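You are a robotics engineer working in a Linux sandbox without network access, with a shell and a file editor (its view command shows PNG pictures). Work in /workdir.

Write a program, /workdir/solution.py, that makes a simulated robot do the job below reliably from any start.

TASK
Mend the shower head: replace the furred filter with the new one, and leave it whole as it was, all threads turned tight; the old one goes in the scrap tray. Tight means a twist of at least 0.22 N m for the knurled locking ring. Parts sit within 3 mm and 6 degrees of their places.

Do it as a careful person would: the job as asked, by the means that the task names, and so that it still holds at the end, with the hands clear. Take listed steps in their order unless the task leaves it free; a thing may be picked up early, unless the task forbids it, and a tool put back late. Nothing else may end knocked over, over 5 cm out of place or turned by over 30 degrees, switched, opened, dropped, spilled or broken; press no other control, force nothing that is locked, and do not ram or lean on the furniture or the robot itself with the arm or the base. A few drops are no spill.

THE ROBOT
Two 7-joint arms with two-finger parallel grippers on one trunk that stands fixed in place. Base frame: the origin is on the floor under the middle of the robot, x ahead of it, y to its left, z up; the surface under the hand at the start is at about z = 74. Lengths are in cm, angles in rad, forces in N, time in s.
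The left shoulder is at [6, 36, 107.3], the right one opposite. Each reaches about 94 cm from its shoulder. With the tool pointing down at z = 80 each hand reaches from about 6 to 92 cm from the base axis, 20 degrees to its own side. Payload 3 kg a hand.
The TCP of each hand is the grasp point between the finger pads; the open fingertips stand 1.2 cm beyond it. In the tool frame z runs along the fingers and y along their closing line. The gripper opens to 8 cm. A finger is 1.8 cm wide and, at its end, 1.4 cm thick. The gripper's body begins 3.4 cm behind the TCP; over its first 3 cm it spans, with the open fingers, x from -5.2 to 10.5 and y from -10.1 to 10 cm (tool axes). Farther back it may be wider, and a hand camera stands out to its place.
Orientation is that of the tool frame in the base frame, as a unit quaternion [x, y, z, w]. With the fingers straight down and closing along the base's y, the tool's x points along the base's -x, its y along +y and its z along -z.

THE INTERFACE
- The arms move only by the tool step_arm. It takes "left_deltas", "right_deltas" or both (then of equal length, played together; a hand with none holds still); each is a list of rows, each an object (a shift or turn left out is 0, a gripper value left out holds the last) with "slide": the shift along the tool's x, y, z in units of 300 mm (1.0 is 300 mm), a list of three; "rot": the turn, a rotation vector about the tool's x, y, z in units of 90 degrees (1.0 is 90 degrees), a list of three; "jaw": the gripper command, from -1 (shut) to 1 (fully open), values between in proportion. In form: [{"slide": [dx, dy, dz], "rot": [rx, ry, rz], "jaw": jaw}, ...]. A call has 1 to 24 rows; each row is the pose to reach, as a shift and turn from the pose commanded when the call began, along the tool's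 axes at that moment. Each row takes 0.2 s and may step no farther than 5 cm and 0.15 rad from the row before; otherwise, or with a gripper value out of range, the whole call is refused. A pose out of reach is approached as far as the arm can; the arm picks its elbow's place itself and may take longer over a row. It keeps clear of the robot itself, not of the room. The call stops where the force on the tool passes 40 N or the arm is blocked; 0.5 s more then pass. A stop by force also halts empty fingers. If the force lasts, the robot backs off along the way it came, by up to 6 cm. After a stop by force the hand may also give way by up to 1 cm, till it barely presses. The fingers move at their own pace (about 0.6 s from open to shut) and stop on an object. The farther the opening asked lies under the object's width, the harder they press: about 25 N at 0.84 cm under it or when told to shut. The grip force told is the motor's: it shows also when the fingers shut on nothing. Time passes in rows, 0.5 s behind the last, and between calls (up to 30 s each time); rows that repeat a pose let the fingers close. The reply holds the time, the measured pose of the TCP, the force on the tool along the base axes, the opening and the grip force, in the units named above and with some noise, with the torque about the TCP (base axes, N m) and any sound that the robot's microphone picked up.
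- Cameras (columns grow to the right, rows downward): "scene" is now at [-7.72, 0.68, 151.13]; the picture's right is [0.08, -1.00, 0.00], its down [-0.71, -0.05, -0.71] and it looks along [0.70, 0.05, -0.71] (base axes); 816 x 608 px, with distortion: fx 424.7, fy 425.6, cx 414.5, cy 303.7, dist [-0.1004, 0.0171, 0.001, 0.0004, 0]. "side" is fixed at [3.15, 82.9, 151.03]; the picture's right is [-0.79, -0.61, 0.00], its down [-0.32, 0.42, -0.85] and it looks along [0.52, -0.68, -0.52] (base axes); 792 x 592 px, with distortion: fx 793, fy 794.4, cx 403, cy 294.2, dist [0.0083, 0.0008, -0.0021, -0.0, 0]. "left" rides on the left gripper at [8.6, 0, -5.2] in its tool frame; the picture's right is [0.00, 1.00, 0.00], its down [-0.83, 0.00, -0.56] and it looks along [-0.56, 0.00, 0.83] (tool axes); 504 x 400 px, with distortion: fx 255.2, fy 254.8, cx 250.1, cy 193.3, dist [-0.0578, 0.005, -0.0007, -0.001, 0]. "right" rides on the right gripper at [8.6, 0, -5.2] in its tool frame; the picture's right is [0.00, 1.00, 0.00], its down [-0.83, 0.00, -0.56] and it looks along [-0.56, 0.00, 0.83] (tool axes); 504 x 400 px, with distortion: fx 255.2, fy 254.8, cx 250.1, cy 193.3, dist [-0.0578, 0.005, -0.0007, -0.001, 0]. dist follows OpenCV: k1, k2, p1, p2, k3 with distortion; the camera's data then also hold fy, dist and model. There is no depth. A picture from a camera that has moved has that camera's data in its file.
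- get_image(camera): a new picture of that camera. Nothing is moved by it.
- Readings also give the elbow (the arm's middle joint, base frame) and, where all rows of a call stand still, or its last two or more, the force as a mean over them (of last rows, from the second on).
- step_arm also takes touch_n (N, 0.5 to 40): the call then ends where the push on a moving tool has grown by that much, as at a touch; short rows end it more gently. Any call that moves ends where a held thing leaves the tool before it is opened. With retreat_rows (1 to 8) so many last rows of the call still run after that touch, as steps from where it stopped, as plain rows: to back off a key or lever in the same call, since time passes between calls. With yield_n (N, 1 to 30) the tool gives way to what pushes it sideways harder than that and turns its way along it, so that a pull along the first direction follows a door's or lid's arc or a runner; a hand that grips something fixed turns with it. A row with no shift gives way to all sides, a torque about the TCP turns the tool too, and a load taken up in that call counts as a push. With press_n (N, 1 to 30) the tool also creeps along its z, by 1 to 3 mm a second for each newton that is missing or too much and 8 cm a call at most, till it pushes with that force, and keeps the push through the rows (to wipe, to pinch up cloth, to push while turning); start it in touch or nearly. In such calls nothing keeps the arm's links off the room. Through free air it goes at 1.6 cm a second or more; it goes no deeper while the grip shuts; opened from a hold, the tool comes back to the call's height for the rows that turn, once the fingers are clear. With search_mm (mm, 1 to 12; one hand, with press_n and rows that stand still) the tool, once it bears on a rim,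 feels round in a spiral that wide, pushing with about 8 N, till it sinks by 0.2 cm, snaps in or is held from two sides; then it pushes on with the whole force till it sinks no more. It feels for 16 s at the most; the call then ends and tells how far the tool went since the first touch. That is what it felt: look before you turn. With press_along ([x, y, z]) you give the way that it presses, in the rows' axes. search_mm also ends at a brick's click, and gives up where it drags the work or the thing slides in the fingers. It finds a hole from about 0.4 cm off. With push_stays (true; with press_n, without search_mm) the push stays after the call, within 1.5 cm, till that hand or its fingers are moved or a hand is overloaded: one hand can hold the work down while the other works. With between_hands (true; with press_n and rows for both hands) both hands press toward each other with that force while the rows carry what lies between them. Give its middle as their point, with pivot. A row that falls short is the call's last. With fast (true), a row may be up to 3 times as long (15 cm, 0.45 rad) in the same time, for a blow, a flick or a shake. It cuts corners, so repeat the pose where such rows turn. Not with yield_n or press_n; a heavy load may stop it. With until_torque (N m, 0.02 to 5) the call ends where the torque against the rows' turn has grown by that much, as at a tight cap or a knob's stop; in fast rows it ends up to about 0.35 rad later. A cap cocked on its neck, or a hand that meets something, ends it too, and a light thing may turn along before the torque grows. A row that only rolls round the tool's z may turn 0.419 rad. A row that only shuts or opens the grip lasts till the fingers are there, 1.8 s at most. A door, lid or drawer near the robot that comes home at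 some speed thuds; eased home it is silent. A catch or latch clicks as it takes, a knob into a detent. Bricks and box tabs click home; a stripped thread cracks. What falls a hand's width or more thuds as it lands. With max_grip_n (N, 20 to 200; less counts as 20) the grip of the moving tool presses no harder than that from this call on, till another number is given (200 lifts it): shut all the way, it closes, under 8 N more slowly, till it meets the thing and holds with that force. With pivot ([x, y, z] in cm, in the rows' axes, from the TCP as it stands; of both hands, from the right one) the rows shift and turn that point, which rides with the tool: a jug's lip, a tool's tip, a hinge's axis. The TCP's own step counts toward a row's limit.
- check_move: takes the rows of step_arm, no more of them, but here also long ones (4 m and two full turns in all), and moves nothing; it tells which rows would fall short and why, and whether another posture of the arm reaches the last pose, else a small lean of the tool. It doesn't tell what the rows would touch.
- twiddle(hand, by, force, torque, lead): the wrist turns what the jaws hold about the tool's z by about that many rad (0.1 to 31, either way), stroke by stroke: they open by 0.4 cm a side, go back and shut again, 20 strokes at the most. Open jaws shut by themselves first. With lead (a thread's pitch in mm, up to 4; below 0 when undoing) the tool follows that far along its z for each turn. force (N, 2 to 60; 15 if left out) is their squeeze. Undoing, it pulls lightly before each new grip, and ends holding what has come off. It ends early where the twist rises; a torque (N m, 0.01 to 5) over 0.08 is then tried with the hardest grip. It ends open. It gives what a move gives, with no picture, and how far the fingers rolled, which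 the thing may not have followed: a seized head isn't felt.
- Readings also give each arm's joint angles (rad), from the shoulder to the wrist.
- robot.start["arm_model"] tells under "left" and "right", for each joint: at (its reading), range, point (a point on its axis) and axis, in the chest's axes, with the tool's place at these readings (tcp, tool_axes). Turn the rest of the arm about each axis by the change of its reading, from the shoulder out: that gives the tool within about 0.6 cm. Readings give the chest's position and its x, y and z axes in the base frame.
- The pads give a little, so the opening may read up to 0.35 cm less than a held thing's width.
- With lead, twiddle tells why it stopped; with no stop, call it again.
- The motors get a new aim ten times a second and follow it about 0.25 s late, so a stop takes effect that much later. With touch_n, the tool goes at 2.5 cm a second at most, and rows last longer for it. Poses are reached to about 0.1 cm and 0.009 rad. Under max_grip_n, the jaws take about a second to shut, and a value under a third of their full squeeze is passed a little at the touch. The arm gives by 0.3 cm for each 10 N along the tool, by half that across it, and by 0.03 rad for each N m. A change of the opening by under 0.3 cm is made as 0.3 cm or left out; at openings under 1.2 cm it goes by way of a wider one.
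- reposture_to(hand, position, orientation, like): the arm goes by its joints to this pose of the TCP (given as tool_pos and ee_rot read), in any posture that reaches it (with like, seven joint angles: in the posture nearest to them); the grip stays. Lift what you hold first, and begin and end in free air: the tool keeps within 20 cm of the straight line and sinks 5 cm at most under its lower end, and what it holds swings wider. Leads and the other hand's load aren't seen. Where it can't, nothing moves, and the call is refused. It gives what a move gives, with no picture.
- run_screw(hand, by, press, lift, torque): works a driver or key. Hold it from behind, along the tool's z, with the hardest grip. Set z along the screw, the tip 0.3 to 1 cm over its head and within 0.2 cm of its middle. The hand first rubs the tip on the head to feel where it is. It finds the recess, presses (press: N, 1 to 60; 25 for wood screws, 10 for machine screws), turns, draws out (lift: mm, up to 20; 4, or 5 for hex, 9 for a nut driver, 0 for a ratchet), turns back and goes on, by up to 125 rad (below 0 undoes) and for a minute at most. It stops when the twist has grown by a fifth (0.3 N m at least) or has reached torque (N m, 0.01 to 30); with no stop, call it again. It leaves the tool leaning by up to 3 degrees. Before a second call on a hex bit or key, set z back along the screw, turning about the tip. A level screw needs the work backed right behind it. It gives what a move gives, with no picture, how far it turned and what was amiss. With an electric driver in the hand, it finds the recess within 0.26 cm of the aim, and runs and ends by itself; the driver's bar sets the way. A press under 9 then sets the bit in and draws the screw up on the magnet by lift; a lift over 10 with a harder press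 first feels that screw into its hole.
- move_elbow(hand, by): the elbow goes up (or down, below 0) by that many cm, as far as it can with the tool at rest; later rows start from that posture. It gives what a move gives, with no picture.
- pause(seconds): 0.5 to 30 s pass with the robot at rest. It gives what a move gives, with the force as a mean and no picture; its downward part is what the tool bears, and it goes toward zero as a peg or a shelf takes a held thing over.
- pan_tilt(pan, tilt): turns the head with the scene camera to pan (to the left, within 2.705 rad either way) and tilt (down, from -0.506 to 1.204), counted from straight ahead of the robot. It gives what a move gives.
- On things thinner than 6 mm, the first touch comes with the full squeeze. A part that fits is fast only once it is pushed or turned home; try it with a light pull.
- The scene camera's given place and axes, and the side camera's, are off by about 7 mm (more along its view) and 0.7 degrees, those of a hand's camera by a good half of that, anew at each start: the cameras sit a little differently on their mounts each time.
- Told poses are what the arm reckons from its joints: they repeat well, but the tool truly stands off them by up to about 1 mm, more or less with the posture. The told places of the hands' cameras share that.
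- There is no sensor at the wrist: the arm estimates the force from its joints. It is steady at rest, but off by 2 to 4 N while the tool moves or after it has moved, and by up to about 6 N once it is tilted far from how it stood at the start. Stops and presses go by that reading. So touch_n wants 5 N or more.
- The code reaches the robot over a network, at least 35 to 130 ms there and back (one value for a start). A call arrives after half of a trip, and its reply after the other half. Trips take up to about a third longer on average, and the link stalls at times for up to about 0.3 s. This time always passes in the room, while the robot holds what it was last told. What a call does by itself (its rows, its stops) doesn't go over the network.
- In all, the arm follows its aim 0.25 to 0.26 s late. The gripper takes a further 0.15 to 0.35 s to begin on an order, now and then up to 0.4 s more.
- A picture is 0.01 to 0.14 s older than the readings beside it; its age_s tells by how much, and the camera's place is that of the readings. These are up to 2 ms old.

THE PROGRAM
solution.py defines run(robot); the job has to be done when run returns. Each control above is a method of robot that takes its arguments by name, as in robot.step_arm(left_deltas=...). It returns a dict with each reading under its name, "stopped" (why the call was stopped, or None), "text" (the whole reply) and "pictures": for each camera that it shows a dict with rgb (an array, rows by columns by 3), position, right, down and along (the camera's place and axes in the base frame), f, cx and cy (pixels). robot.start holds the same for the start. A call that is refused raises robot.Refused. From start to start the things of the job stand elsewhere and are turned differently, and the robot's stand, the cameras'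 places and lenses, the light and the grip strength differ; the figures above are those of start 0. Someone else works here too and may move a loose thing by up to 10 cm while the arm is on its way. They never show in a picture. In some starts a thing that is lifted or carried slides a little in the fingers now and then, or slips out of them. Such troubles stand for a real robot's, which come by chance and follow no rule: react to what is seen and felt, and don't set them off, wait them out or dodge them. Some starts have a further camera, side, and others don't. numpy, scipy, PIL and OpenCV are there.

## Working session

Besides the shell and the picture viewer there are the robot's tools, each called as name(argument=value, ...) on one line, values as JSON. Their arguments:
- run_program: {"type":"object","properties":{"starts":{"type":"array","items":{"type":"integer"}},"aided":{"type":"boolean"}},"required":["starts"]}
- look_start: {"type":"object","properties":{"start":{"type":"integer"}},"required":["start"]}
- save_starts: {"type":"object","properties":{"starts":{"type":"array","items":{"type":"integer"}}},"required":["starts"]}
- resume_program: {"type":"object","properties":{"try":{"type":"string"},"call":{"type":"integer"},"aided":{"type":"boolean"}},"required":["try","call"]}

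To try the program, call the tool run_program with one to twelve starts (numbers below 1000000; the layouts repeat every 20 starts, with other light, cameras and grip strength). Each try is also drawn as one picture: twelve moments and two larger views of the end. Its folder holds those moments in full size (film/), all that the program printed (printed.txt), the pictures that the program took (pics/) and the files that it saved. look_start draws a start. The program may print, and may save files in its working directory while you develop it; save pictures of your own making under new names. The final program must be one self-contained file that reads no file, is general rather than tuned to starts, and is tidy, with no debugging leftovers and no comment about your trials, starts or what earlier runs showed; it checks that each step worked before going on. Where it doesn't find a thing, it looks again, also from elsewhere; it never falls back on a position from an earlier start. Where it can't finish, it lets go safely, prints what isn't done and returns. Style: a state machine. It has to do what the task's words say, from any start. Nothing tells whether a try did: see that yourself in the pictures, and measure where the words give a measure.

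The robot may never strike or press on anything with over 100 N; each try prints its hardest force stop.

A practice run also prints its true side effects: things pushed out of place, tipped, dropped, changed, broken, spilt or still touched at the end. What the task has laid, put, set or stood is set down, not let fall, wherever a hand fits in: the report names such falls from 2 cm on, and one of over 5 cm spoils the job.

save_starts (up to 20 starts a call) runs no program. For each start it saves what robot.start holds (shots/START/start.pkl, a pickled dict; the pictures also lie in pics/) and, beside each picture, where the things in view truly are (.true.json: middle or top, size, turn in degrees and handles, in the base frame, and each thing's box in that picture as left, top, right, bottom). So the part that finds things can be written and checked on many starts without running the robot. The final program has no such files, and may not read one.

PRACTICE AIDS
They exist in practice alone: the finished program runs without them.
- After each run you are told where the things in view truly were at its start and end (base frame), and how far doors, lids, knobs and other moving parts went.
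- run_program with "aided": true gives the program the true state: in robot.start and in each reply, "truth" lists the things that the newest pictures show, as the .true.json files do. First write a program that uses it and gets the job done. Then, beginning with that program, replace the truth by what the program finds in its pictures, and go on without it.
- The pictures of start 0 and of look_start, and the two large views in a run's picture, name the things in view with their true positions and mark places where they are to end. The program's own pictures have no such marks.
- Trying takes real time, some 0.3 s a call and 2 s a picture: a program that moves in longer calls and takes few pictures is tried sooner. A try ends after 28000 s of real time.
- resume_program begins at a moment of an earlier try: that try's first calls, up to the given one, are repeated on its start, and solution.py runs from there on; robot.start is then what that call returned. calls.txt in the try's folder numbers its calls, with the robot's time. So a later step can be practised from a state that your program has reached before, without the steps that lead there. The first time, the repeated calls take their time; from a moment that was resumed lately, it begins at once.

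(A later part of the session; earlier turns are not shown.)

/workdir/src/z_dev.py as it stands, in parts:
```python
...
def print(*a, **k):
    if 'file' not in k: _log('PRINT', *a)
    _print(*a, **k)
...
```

View /workdir/dev/ends.png

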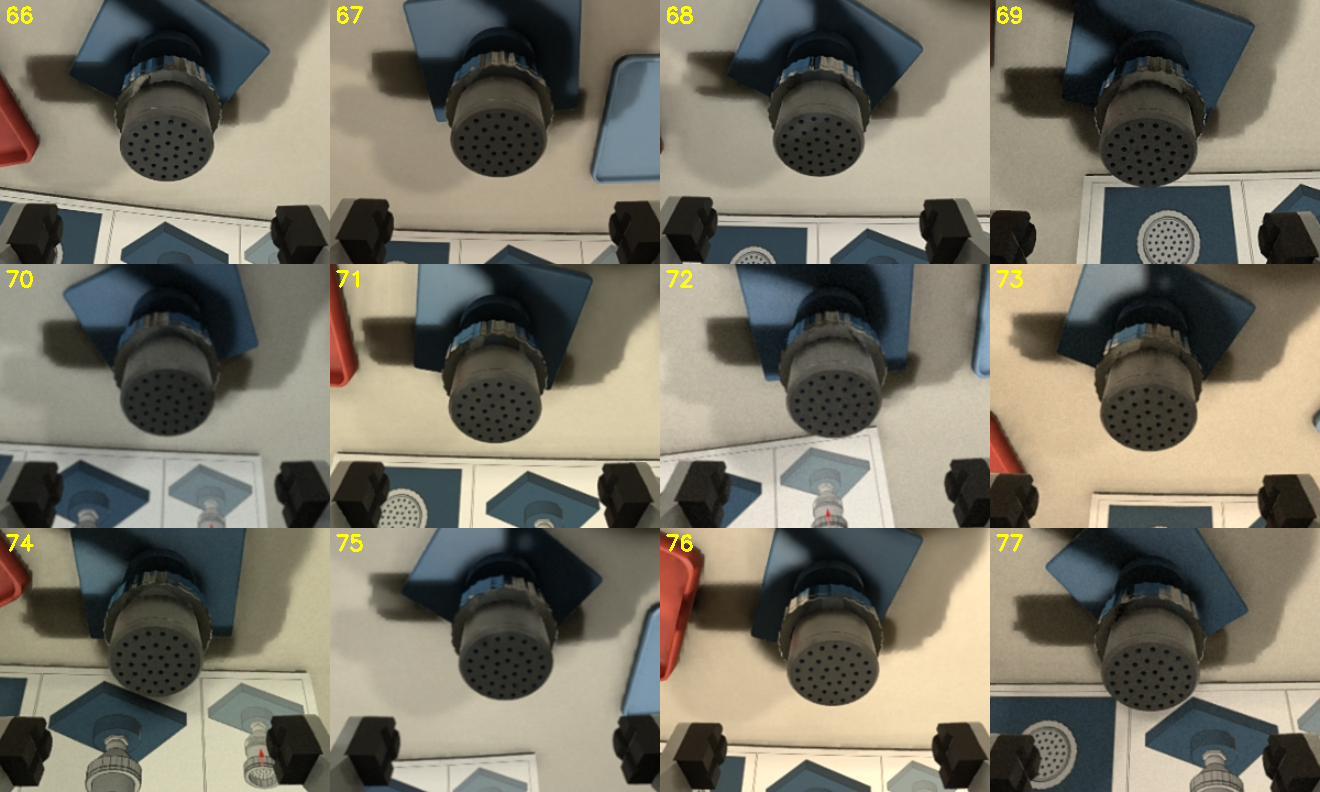

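View /workdir/dev/s77.png

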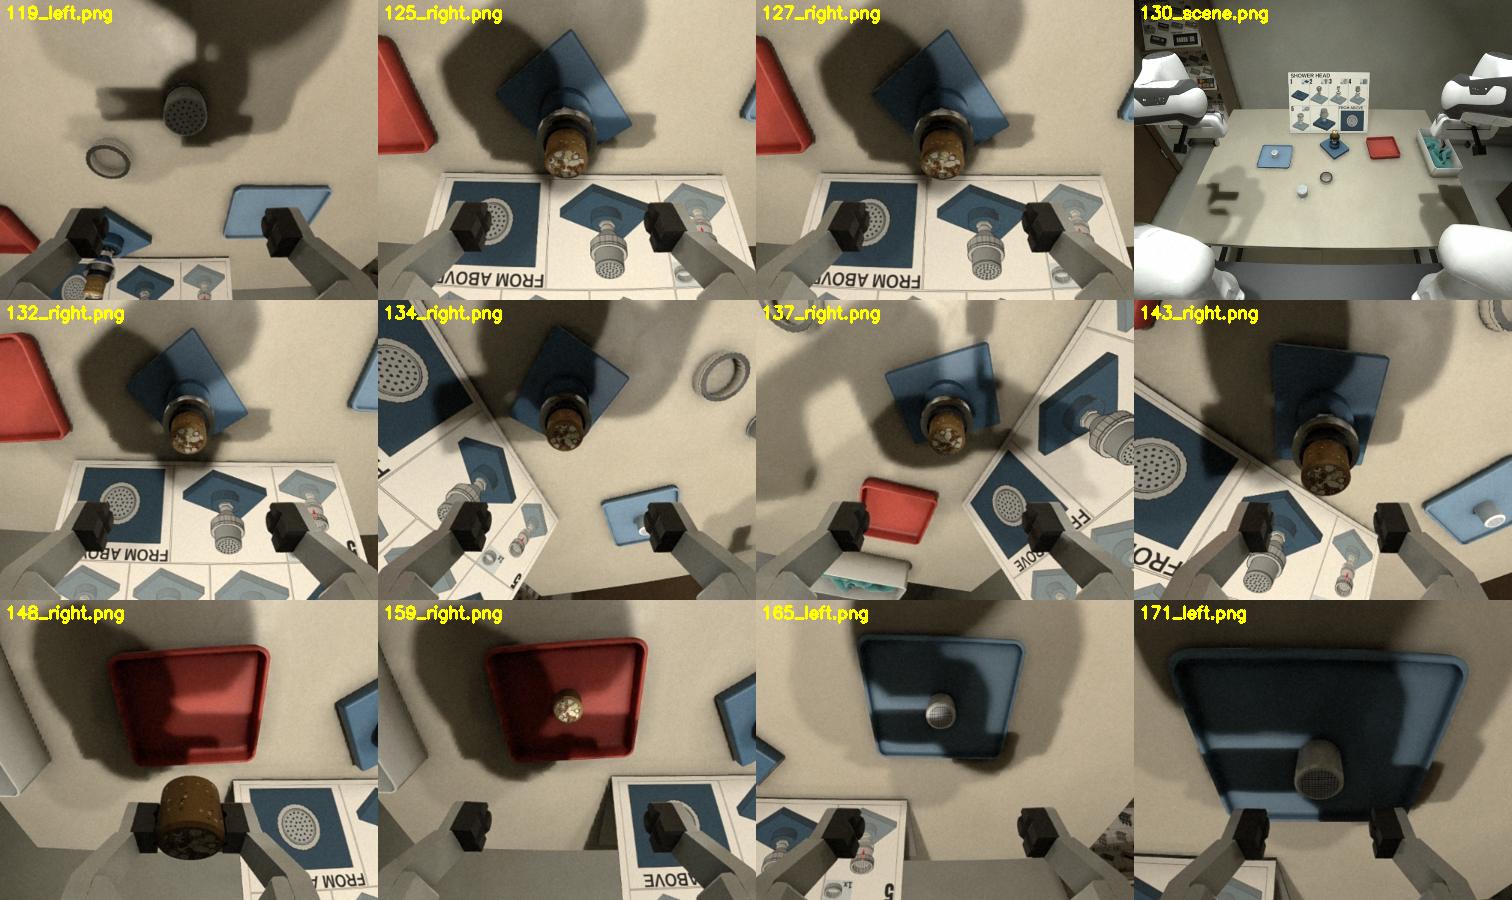

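run_program(starts=[78,79,80,81,82,83,84,85,86,87,88,89], aided=false)

```text
start 78: the program ran to its end; ended at 432 s after 264 calls; force stops 0; side effects: none; picture: runs/047_start78/film.png
truly, at the start (base frame, cm): shower head holder middle [77.8, 1.8, 75.8], turned -121.0 degrees; shower head body middle [77.8, 1.8, 79.2], turned -121.0 degrees; new filter middle [69.5, 24.3, 75.8], turned -106.0 degrees; spray face middle [77.8, 1.8, 83.7], turned -121.0 degrees; knurled locking ring middle [77.8, 1.8, 81.9], turned -121.0 degrees; scrap tray top [68.2, -17.2, 74.4], turned -88.0 degrees; spares tray middle [69.5, 24.3, 74.6], turned -106.0 degrees; scrap tray middle [68.2, -17.2, 75.2], turned -88.0 degrees
truly, at the end (base frame, cm): shower head holder middle [77.9, 1.8, 75.8], turned -123.0 degrees; shower head body middle [77.9, 1.8, 79.2], turned -126.0 degrees; new filter middle [77.9, 1.8, 83.4], turned -136.0 degrees; spray face middle [78.0, 1.8, 83.7], turned -126.0 degrees; knurled locking ring middle [77.9, 1.8, 81.9], turned -95.0 degrees; furred filter middle [68.0, -17.2, 75.8], turned -119.0 degrees; scrap tray top [68.2, -17.2, 74.4], turned -88.0 degrees; guest towel middle [74.4, -53.5, 76.4], its own corners [[62.7, -49.6, 74.7], [64.3, -59.9, 74.7], [85.0, -59.9, 76.5], [86.9, -47.6, 78.9]], 26% lying open; spares tray middle [69.5, 24.3, 74.6], turned -106.0 degrees; laundry tub middle [74.5, -53.7, 77.2], turned -90.0 degrees
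The locking ring bears 0.61 N m.
The shower head is mended.

start 79: the program ran to its end; ended at 409 s after 250 calls; force stops 0; side effects: none; picture: runs/047_start79/film.png
truly, at the start (base frame, cm): shower head holder middle [59.5, 0.0, 75.8], turned -137.0 degrees; shower head body middle [59.5, 0.0, 79.2], turned -137.0 degrees; new filter middle [63.7, 27.7, 75.8], turned -86.0 degrees; spray face middle [59.5, 0.0, 83.7], turned -137.0 degrees; knurled locking ring middle [59.5, 0.0, 81.9], turned -137.0 degrees; scrap tray top [57.7, -26.4, 74.4], turned -70.0 degrees; spares tray middle [63.7, 27.7, 74.6], turned -86.0 degrees; scrap tray middle [57.7, -26.4, 75.2], turned -70.0 degrees
truly, at the end (base frame, cm): shower head holder middle [59.5, 0.0, 75.8], turned -138.0 degrees; shower head body middle [59.5, 0.0, 79.2], turned -141.0 degrees; new filter middle [59.4, 0.1, 83.4], turned -100.0 degrees; spray face middle [59.4, 0.1, 83.7], turned -140.0 degrees; knurled locking ring middle [59.5, 0.0, 81.9], turned -116.0 degrees; furred filter middle [57.8, -26.5, 75.8], turned -134.0 degrees; scrap tray top [57.7, -26.4, 74.4], turned -70.0 degrees; scrap tray middle [57.7, -26.4, 75.2], turned -70.0 degrees; guest towel middle [64.4, -53.5, 76.4], its own corners [[52.7, -49.5, 74.7], [54.3, -59.9, 74.7], [75.0, -59.9, 76.5], [76.9, -47.6, 78.9]], 26% lying open; laundry tub middle [64.5, -53.7, 77.2], turned -90.0 degrees; spares tray middle [63.7, 27.7, 74.6], turned -86.0 degrees
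The locking ring bears 0.76 N m.
The shower head is mended.

start 80: the program ran to its end; ended at 425 s after 271 calls; force stops 0; side effects: none; picture: runs/047_start80/film.png
truly, at the start (base frame, cm): shower head holder middle [71.9, 5.7, 75.8], turned -125.0 degrees; shower head body middle [71.9, 5.7, 79.2], turned -125.0 degrees; new filter middle [71.1, 28.1, 75.8], turned -105.0 degrees; spray face middle [71.9, 5.7, 83.7], turned -125.0 degrees; knurled locking ring middle [71.9, 5.7, 81.9], turned -125.0 degrees; scrap tray top [80.6, -22.8, 74.4], turned -83.0 degrees; spares tray middle [71.1, 28.1, 74.6], turned -105.0 degrees; scrap tray middle [80.6, -22.8, 75.2], turned -83.0 degrees
truly, at the end (base frame, cm): shower head holder middle [71.9, 5.7, 75.8], turned -125.0 degrees; shower head body middle [71.9, 5.7, 79.2], turned -127.0 degrees; new filter middle [71.9, 5.7, 83.4], turned -111.0 degrees; spray face middle [71.9, 5.7, 83.7], turned -124.0 degrees; knurled locking ring middle [71.9, 5.7, 81.9], turned -107.0 degrees; furred filter middle [80.8, -22.7, 75.8], turned -122.0 degrees; scrap tray top [80.6, -22.8, 74.4], turned -83.0 degrees; spares tray middle [71.1, 28.1, 74.6], turned -105.0 degrees; guest towel middle [74.4, -53.5, 76.4], its own corners [[62.7, -49.6, 74.7], [64.3, -59.9, 74.7], [85.0, -59.9, 76.5], [86.9, -47.6, 78.9]], 26% lying open; laundry tub middle [74.5, -53.7, 77.2], turned -90.0 degrees
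While trying to unscrew the locking ring: the ring jams.
The locking ring bears 0.73 N m.
The shower head is mended.

start 81: the program ran to its end; ended at 407 s after 250 calls; force stops 0; side effects: none; picture: runs/047_start81/film.png
truly, at the start (base frame, cm): shower head holder middle [68.8, 4.0, 75.8], turned -138.0 degrees; shower head body middle [68.8, 4.0, 79.2], turned -138.0 degrees; new filter middle [66.8, 28.7, 75.8], turned -82.0 degrees; spray face middle [68.8, 4.0, 83.7], turned -138.0 degrees; knurled locking ring middle [68.8, 4.0, 81.9], turned -138.0 degrees; scrap tray top [70.7, -28.5, 74.4], turned -89.0 degrees; spares tray middle [66.8, 28.7, 74.6], turned -82.0 degrees; scrap tray middle [70.7, -28.5, 75.2], turned -89.0 degrees
truly, at the end (base frame, cm): shower head holder middle [68.7, 4.0, 75.8], turned -140.0 degrees; shower head body middle [68.7, 4.0, 79.2], turned -140.0 degrees; new filter middle [68.8, 4.0, 83.4], turned -85.0 degrees; spray face middle [68.7, 3.9, 83.7], turned -141.0 degrees; knurled locking ring middle [68.7, 4.0, 81.9], turned -116.0 degrees; furred filter middle [70.7, -28.5, 75.8], turned -137.0 degrees; scrap tray top [70.7, -28.5, 74.4], turned -89.0 degrees; guest towel middle [69.4, -53.5, 76.4], its own corners [[57.7, -49.5, 74.7], [59.3, -59.9, 74.7], [80.1, -59.9, 76.5], [81.9, -47.5, 78.9]], 26% lying open; spares tray middle [66.8, 28.7, 74.6], turned -82.0 degrees; laundry tub middle [69.5, -53.7, 77.2], turned -90.0 degrees; scrap tray middle [70.7, -28.5, 75.2], turned -89.0 degrees
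The locking ring bears 0.69 N m.
The shower head is mended.

start 82: the program ran to its end; ended at 397 s after 256 calls; force stops 0; side effects: none; picture: runs/047_start82/film.png
truly, at the start (base frame, cm): shower head holder middle [71.2, 4.0, 75.8], turned -72.0 degrees; shower head body middle [71.2, 4.0, 79.2], turned -72.0 degrees; new filter middle [68.0, 31.2, 75.8], turned -88.0 degrees; spray face middle [71.2, 4.0, 83.7], turned -72.0 degrees; knurled locking ring middle [71.2, 4.0, 81.9], turned -72.0 degrees; scrap tray top [72.0, -19.3, 74.4], turned -101.0 degrees; scrap tray middle [72.0, -19.3, 75.2], turned -101.0 degrees; spares tray middle [68.0, 31.2, 74.6], turned -88.0 degrees; guest towel middle [74.4, -48.5, 76.4], its own corners [[62.7, -44.5, 74.7], [64.3, -54.9, 74.7], [85.1, -54.9, 76.5], [86.9, -42.5, 78.9]], 26% lying open; laundry tub middle [74.5, -48.7, 77.2], turned -90.0 degrees; shower head leaflet middle [96.8, -3.9, 87.3], turned -94.0 degrees
truly, at the end (base frame, cm): shower head holder middle [71.2, 4.0, 75.8], turned -73.0 degrees; shower head body middle [71.2, 4.0, 79.2], turned -75.0 degrees; new filter middle [71.1, 4.0, 83.4], turned -87.0 degrees; spray face middle [71.1, 4.0, 83.7], turned -75.0 degrees; knurled locking ring middle [71.2, 4.0, 81.9], turned -45.0 degrees; furred filter middle [72.1, -19.4, 75.8], turned -67.0 degrees; scrap tray top [72.0, -19.3, 74.4], turned -101.0 degrees; spares tray middle [68.0, 31.2, 74.6], turned -88.0 degrees; guest towel middle [74.4, -48.5, 76.4], its own corners [[62.7, -44.5, 74.7], [64.3, -54.9, 74.7], [85.1, -54.9, 76.5], [86.9, -42.5, 78.9]], 26% lying open; laundry tub middle [74.5, -48.7, 77.2], turned -90.0 degrees
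The locking ring bears 0.81 N m.
The shower head is mended.

start 83: the program ran to its end; ended at 427 s after 253 calls; force stops 0; side effects: none; picture: runs/047_start83/film.png
truly, at the start (base frame, cm): shower head holder middle [63.7, -4.2, 75.8], turned -97.0 degrees; shower head body middle [63.7, -4.2, 79.2], turned -97.0 degrees; new filter middle [62.6, 16.6, 75.8], turned -74.0 degrees; spray face middle [63.7, -4.2, 83.7], turned -97.0 degrees; knurled locking ring middle [63.7, -4.2, 81.9], turned -97.0 degrees; scrap tray top [68.0, -33.5, 74.4], turned -73.0 degrees; spares tray middle [62.6, 16.6, 74.6], turned -74.0 degrees; scrap tray middle [68.0, -33.5, 75.2], turned -73.0 degrees; guest towel middle [69.4, -58.5, 76.4], its own corners [[57.7, -54.5, 74.7], [59.3, -64.9, 74.7], [80.0, -64.9, 76.5], [81.9, -52.6, 78.9]], 26% lying open; laundry tub middle [69.5, -58.7, 77.2], turned -90.0 degrees
truly, at the end (base frame, cm): shower head holder middle [63.7, -4.2, 75.8], turned -97.0 degrees; shower head body middle [63.7, -4.2, 79.2], turned -100.0 degrees; new filter middle [63.6, -4.2, 83.4], turned -82.0 degrees; spray face middle [63.6, -4.2, 83.7], turned -96.0 degrees; knurled locking ring middle [63.7, -4.2, 81.9], turned -68.0 degrees; furred filter middle [68.0, -33.4, 75.8], turned -90.0 degrees; scrap tray top [68.0, -33.5, 74.4], turned -73.0 degrees; scrap tray middle [68.0, -33.5, 75.2], turned -73.0 degrees; guest towel middle [69.4, -58.5, 76.4], its own corners [[57.7, -54.5, 74.7], [59.3, -64.9, 74.7], [80.0, -64.9, 76.5], [81.9, -52.6, 78.9]], 26% lying open; laundry tub middle [69.5, -58.7, 77.2], turned -90.0 degrees; spares tray middle [62.6, 16.6, 74.6], turned -74.0 degrees
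The locking ring bears 0.64 N m.
The shower head is mended.

start 84: the program ran to its end; ended at 427 s after 265 calls; force stops 0; side effects: none; picture: runs/047_start84/film.png
truly, at the start (base frame, cm): shower head holder middle [67.8, 0.5, 75.8], turned -115.0 degrees; shower head body middle [67.8, 0.5, 79.2], turned -115.0 degrees; new filter middle [60.0, 22.2, 75.8], turned -72.0 degrees; spray face middle [67.8, 0.5, 83.7], turned -115.0 degrees; knurled locking ring middle [67.8, 0.5, 81.9], turned -115.0 degrees; scrap tray top [65.0, -31.3, 74.4], turned -71.0 degrees; spares tray middle [60.0, 22.2, 74.6], turned -72.0 degrees; scrap tray middle [65.0, -31.3, 75.2], turned -71.0 degrees
truly, at the end (base frame, cm): shower head holder middle [67.8, 0.5, 75.8], turned -116.0 degrees; shower head body middle [67.8, 0.5, 79.2], turned -118.0 degrees; new filter middle [67.9, 0.5, 83.4], turned -79.0 degrees; spray face middle [67.8, 0.4, 83.7], turned -114.0 degrees; knurled locking ring middle [67.8, 0.5, 81.9], turned -87.0 degrees; furred filter middle [65.0, -31.3, 75.8], turned -114.0 degrees; scrap tray top [65.0, -31.3, 74.4], turned -71.0 degrees; scrap tray middle [65.0, -31.3, 75.2], turned -71.0 degrees; guest towel middle [64.4, -58.5, 76.4], its own corners [[52.7, -54.5, 74.7], [54.3, -64.9, 74.7], [75.0, -64.9, 76.5], [76.9, -52.6, 78.9]], 26% lying open; laundry tub middle [64.5, -58.7, 77.2], turned -90.0 degrees; spares tray middle [60.0, 22.2, 74.6], turned -72.0 degrees
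While trying to fit the new filter: the new filter is no longer where it was seen.
The locking ring bears 0.68 N m.
The shower head is mended.

start 85: the program ran to its end; ended at 417 s after 247 calls; force stops 0; side effects: none; picture: runs/047_start85/film.png
truly, at the start (base frame, cm): shower head holder middle [52.7, 0.4, 75.8], turned -89.0 degrees; shower head body middle [52.7, 0.4, 79.2], turned -89.0 degrees; new filter middle [64.7, 32.9, 75.8], turned -60.0 degrees; spray face middle [52.7, 0.4, 83.7], turned -89.0 degrees; knurled locking ring middle [52.7, 0.4, 81.9], turned -89.0 degrees; scrap tray top [69.6, -22.7, 74.4], turned -76.0 degrees; spares tray middle [64.7, 32.9, 74.6], turned -60.0 degrees; scrap tray middle [69.6, -22.7, 75.2], turned -76.0 degrees; guest towel middle [69.4, -48.5, 76.4], its own corners [[57.7, -44.5, 74.7], [59.3, -54.9, 74.7], [80.0, -54.9, 76.5], [81.9, -42.6, 78.9]], 26% lying open; laundry tub middle [69.5, -48.7, 77.2], turned -90.0 degrees; shower head leaflet middle [93.5, 5.4, 87.3], turned -90.0 degrees
truly, at the end (base frame, cm): shower head holder middle [52.6, 0.4, 75.8], turned -90.0 degrees; shower head body middle [52.6, 0.4, 79.2], turned -92.0 degrees; new filter middle [52.6, 0.4, 83.4], turned -89.0 degrees; spray face middle [52.6, 0.4, 83.7], turned -93.0 degrees; knurled locking ring middle [52.6, 0.4, 81.9], turned -57.0 degrees; furred filter middle [69.5, -23.0, 75.8], turned -79.0 degrees; scrap tray top [69.6, -22.7, 74.4], turned -76.0 degrees; spares tray middle [64.7, 32.9, 74.6], turned -60.0 degrees; guest towel middle [69.4, -48.5, 76.4], its own corners [[57.7, -44.5, 74.7], [59.3, -54.9, 74.7], [80.0, -54.9, 76.5], [81.9, -42.6, 78.9]], 26% lying open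; laundry tub middle [69.5, -48.7, 77.2], turned -90.0 degrees; scrap tray middle [69.6, -22.7, 75.2], turned -76.0 degrees
The locking ring bears 0.61 N m.
The shower head is mended.

start 86: the program ran to its end; ended at 418 s after 285 calls; force stops 0; side effects: none; picture: runs/047_start86/film.png
truly, at the start (base frame, cm): shower head holder middle [57.4, -3.8, 75.8], turned -123.0 degrees; shower head body middle [57.4, -3.8, 79.2], turned -123.0 degrees; new filter middle [60.6, 24.4, 75.8], turned -67.0 degrees; spray face middle [57.4, -3.8, 83.7], turned -123.0 degrees; knurled locking ring middle [57.4, -3.8, 81.9], turned -123.0 degrees; scrap tray top [62.0, -24.6, 74.4], turned -78.0 degrees; spares tray middle [60.6, 24.4, 74.6], turned -67.0 degrees; scrap tray middle [62.0, -24.6, 75.2], turned -78.0 degrees; guest towel middle [64.4, -53.5, 76.4], its own corners [[52.7, -49.5, 74.7], [54.3, -59.9, 74.7], [75.0, -59.9, 76.5], [76.9, -47.6, 78.9]], 26% lying open; laundry tub middle [64.5, -53.7, 77.2], turned -90.0 degrees; shower head leaflet middle [85.9, -6.7, 87.3], turned -101.0 degrees
truly, at the end (base frame, cm): shower head holder middle [57.4, -3.8, 75.8], turned -123.0 degrees; shower head body middle [57.4, -3.8, 79.2], turned -125.0 degrees; new filter middle [57.4, -3.8, 83.4], turned -61.0 degrees; spray face middle [57.4, -3.8, 83.7], turned -125.0 degrees; knurled locking ring middle [57.4, -3.8, 81.9], turned -91.0 degrees; furred filter middle [62.0, -24.6, 75.8], turned -122.0 degrees; scrap tray top [62.0, -24.6, 74.4], turned -78.0 degrees; guest towel middle [64.4, -53.5, 76.4], its own corners [[52.7, -49.5, 74.7], [54.3, -59.9, 74.7], [75.0, -59.9, 76.5], [76.9, -47.6, 78.9]], 26% lying open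; laundry tub middle [64.5, -53.7, 77.2], turned -90.0 degrees; spares tray middle [60.6, 24.4, 74.6], turned -67.0 degrees; scrap tray middle [62.0, -24.6, 75.2], turned -78.0 degrees
While trying to put the locking ring on: the locking ring is no longer where it was seen.
The locking ring bears 0.75 N m.
The shower head is mended.

start 87: the program ran to its end; ended at 408 s after 249 calls; force stops 0; side effects: none; picture: runs/047_start87/film.png
truly, at the start (base frame, cm): shower head holder middle [66.2, 0.1, 75.8], turned -82.0 degrees; shower head body middle [66.2, 0.1, 79.2], turned -82.0 degrees; new filter middle [72.9, 17.5, 75.8], turned -89.0 degrees; spray face middle [66.2, 0.1, 83.7], turned -82.0 degrees; knurled locking ring middle [66.2, 0.1, 81.9], turned -82.0 degrees; scrap tray top [71.5, -32.9, 74.4], turned -116.0 degrees; spares tray middle [72.9, 17.5, 74.6], turned -89.0 degrees; scrap tray middle [71.5, -32.9, 75.2], turned -116.0 degrees; shower head leaflet middle [99.6, 0.0, 87.3], turned -92.0 degrees
truly, at the end (base frame, cm): shower head holder middle [66.2, 0.1, 75.8], turned -82.0 degrees; shower head body middle [66.2, 0.1, 79.2], turned -85.0 degrees; new filter middle [66.2, 0.1, 83.4], turned -92.0 degrees; spray face middle [66.2, 0.1, 83.7], turned -85.0 degrees; knurled locking ring middle [66.2, 0.1, 81.9], turned -58.0 degrees; furred filter middle [71.6, -33.0, 75.8], turned -78.0 degrees; scrap tray top [71.5, -32.9, 74.4], turned -116.0 degrees; scrap tray middle [71.5, -32.9, 75.2], turned -116.0 degrees
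The locking ring bears 0.80 N m.
The shower head is mended.

start 88: the program ran to its end; ended at 391 s after 250 calls; force stops 0; side effects: none; picture: runs/047_start88/film.png
truly, at the start (base frame, cm): shower head holder middle [56.8, -13.4, 75.8], turned -120.0 degrees; shower head body middle [56.8, -13.4, 79.2], turned -120.0 degrees; new filter middle [59.8, 13.7, 75.8], turned -77.0 degrees; spray face middle [56.8, -13.4, 83.7], turned -120.0 degrees; knurled locking ring middle [56.8, -13.4, 81.9], turned -120.0 degrees; scrap tray top [60.4, -36.7, 74.4], turned -97.0 degrees; spares tray middle [59.8, 13.7, 74.6], turned -77.0 degrees; scrap tray middle [60.4, -36.7, 75.2], turned -97.0 degrees
truly, at the end (base frame, cm): shower head holder middle [56.7, -13.3, 75.8], turned -122.0 degrees; shower head body middle [56.7, -13.3, 79.2], turned -125.0 degrees; new filter middle [56.7, -13.3, 83.4], turned -93.0 degrees; spray face middle [56.7, -13.3, 83.7], turned -131.0 degrees; knurled locking ring middle [56.7, -13.3, 81.9], turned -88.0 degrees; furred filter middle [60.5, -36.8, 75.8], turned -118.0 degrees; scrap tray top [60.4, -36.7, 74.4], turned -97.0 degrees; scrap tray middle [60.4, -36.7, 75.2], turned -97.0 degrees; guest towel middle [64.4, -63.5, 76.4], its own corners [[52.7, -59.5, 74.7], [54.3, -69.9, 74.7], [75.0, -69.9, 76.5], [76.9, -57.6, 78.9]], 26% lying open; laundry tub middle [64.5, -63.7, 77.2], turned -90.0 degrees; spares tray middle [59.8, 13.7, 74.6], turned -77.0 degrees
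The locking ring bears 0.61 N m.
The shower head is mended.

start 89: the program ran to its end; ended at 442 s after 271 calls; force stops 0; side effects: none; picture: runs/047_start89/film.png
truly, at the start (base frame, cm): shower head holder middle [65.8, -2.8, 75.8], turned -107.0 degrees; shower head body middle [65.8, -2.8, 79.2], turned -107.0 degrees; new filter middle [62.9, 29.7, 75.8], turned -116.0 degrees; spray face middle [65.8, -2.8, 83.7], turned -107.0 degrees; knurled locking ring middle [65.8, -2.8, 81.9], turned -107.0 degrees; scrap tray top [58.8, -20.8, 74.4], turned -108.0 degrees; scrap tray middle [58.8, -20.8, 75.2], turned -108.0 degrees; guest towel middle [64.4, -48.5, 76.4], its own corners [[52.7, -44.5, 74.7], [54.3, -54.9, 74.7], [75.1, -54.9, 76.5], [76.9, -42.5, 78.9]], 26% lying open; laundry tub middle [64.5, -48.7, 77.2], turned -90.0 degrees; spares tray middle [62.9, 29.7, 74.6], turned -116.0 degrees; shower head leaflet middle [87.9, 11.3, 87.3], turned -89.0 degrees
truly, at the end (base frame, cm): shower head holder middle [65.8, -2.8, 75.8], turned -107.0 degrees; shower head body middle [65.8, -2.8, 79.2], turned -110.0 degrees; new filter middle [65.8, -2.8, 83.4], turned -126.0 degrees; spray face middle [65.8, -2.8, 83.7], turned -109.0 degrees; knurled locking ring middle [65.8, -2.8, 81.9], turned -21.0 degrees; furred filter middle [58.7, -20.9, 75.8], turned -99.0 degrees; scrap tray top [58.8, -20.8, 74.4], turned -108.0 degrees; guest towel middle [64.4, -48.5, 76.4], its own corners [[52.7, -44.5, 74.7], [54.3, -54.9, 74.7], [75.1, -54.9, 76.5], [76.9, -42.5, 78.9]], 26% lying open; laundry tub middle [64.5, -48.7, 77.2], turned -90.0 degrees; spares tray middle [62.9, 29.7, 74.6], turned -116.0 degrees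; scrap tray middle [58.8, -20.8, 75.2], turned -108.0 degrees
While trying to unscrew the locking ring: the ring stays behind as the fingers rise.
The locking ring bears 0.69 N m.
The shower head is mended.
```

```bash
cd /workdir && md5sum solution.py runs/047_start89/solution.py runs/046_start66/solution.py; grep -h "" runs/04[67]_start*/printed.txt | sed 's/[0-9]\.[0-9]* N m/X N m/' | sort | uniq -c; grep -ho "[0-9]\.[0-9]* N m" runs/04[67]_start*/printed.txt | sort | sed -n '1p;$p'; python3 - <<'E'
import cv2,glob,numpy as np,os
def cell(f,tag):
    im=cv2.resize(cv2.imread(f)[90:350,100:400],(220,190)); cv2.putText(im,tag,(4,16),0,0.5,(0,255,255),2); return im
t=[cell(sorted(glob.glob(f'runs/047_start{s}/pics/*left.png'))[-2],f'{s} end') for s in range(78,90)]
fs=[f for f in sorted(glob.glob('runs/047_start89/pics/*left.png')) if not os.path.basename(f).startswith('000')]
t+=[cell(f,'89 '+os.path.basename(f)[:3]) for f in fs[6:12]]
cv2.imwrite('dev/ends2.png',np.vstack([np.hstack(t[i:i+6]) for i in (0,6,12)]))
cv2.imwrite('dev/s89.png',np.hstack([cv2.resize(cv2.imread(f)[150:400,100:400],None,fx=1.5,fy=1.5) for f in fs[7:10]]))
print([os.path.basename(f) for f in fs[6:12]])
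E
```

```text
b08b381310effd2b8a7bc04f6947edda  solution.py
b08b381310effd2b8a7bc04f6947edda  runs/047_start89/solution.py
b08b381310effd2b8a7bc04f6947edda  runs/046_start66/solution.py
      1 Searching for the furred filter.
     24 The locking ring bears X N m.
     24 The shower head is mended.
      3 While trying to fit the new filter: the new filter is no longer where it was seen.
      1 While trying to put the locking ring on: the locking ring is no longer where it was seen.
      1 While trying to unscrew the locking ring: the ring jams.
      1 While trying to unscrew the locking ring: the ring stays behind as the fingers rise.
0.55 N m
0.91 N m
['040_left.png', '081_left.png', '088_left.png', '091_left.png', '099_left.png', '113_left.png']
```

View /workdir/dev/ends2.png

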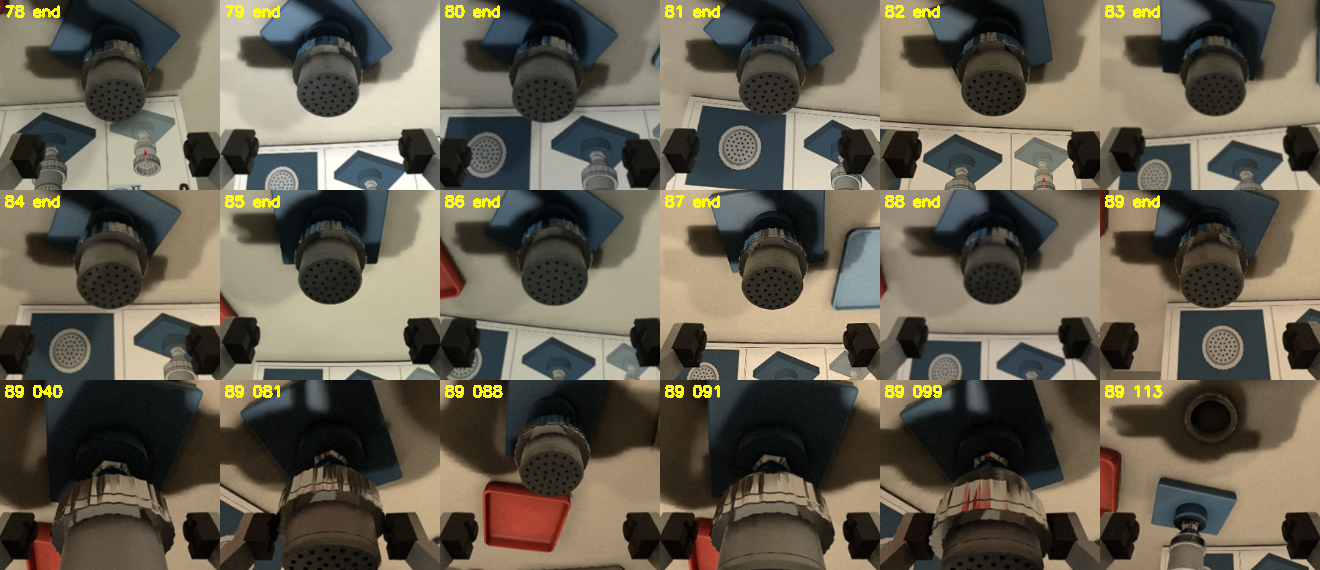

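View /workdir/dev/s89.png

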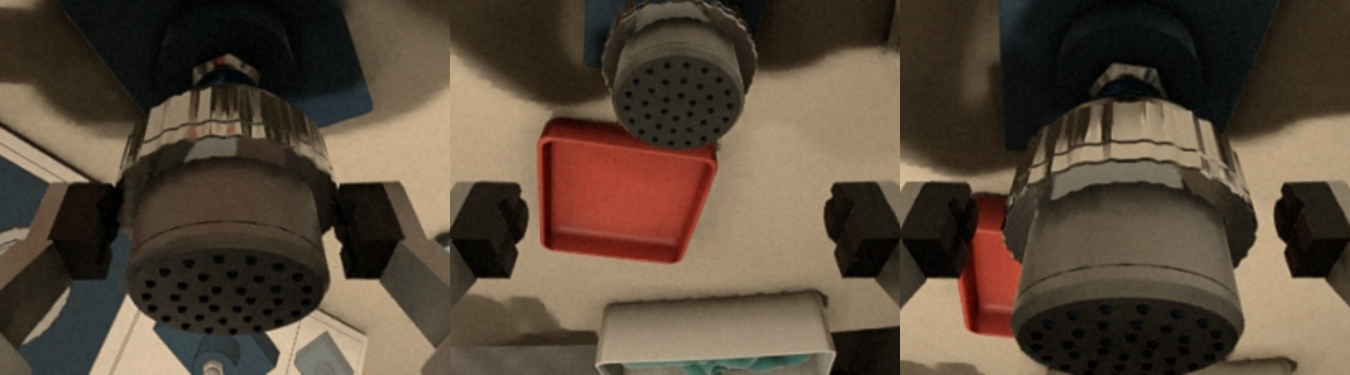

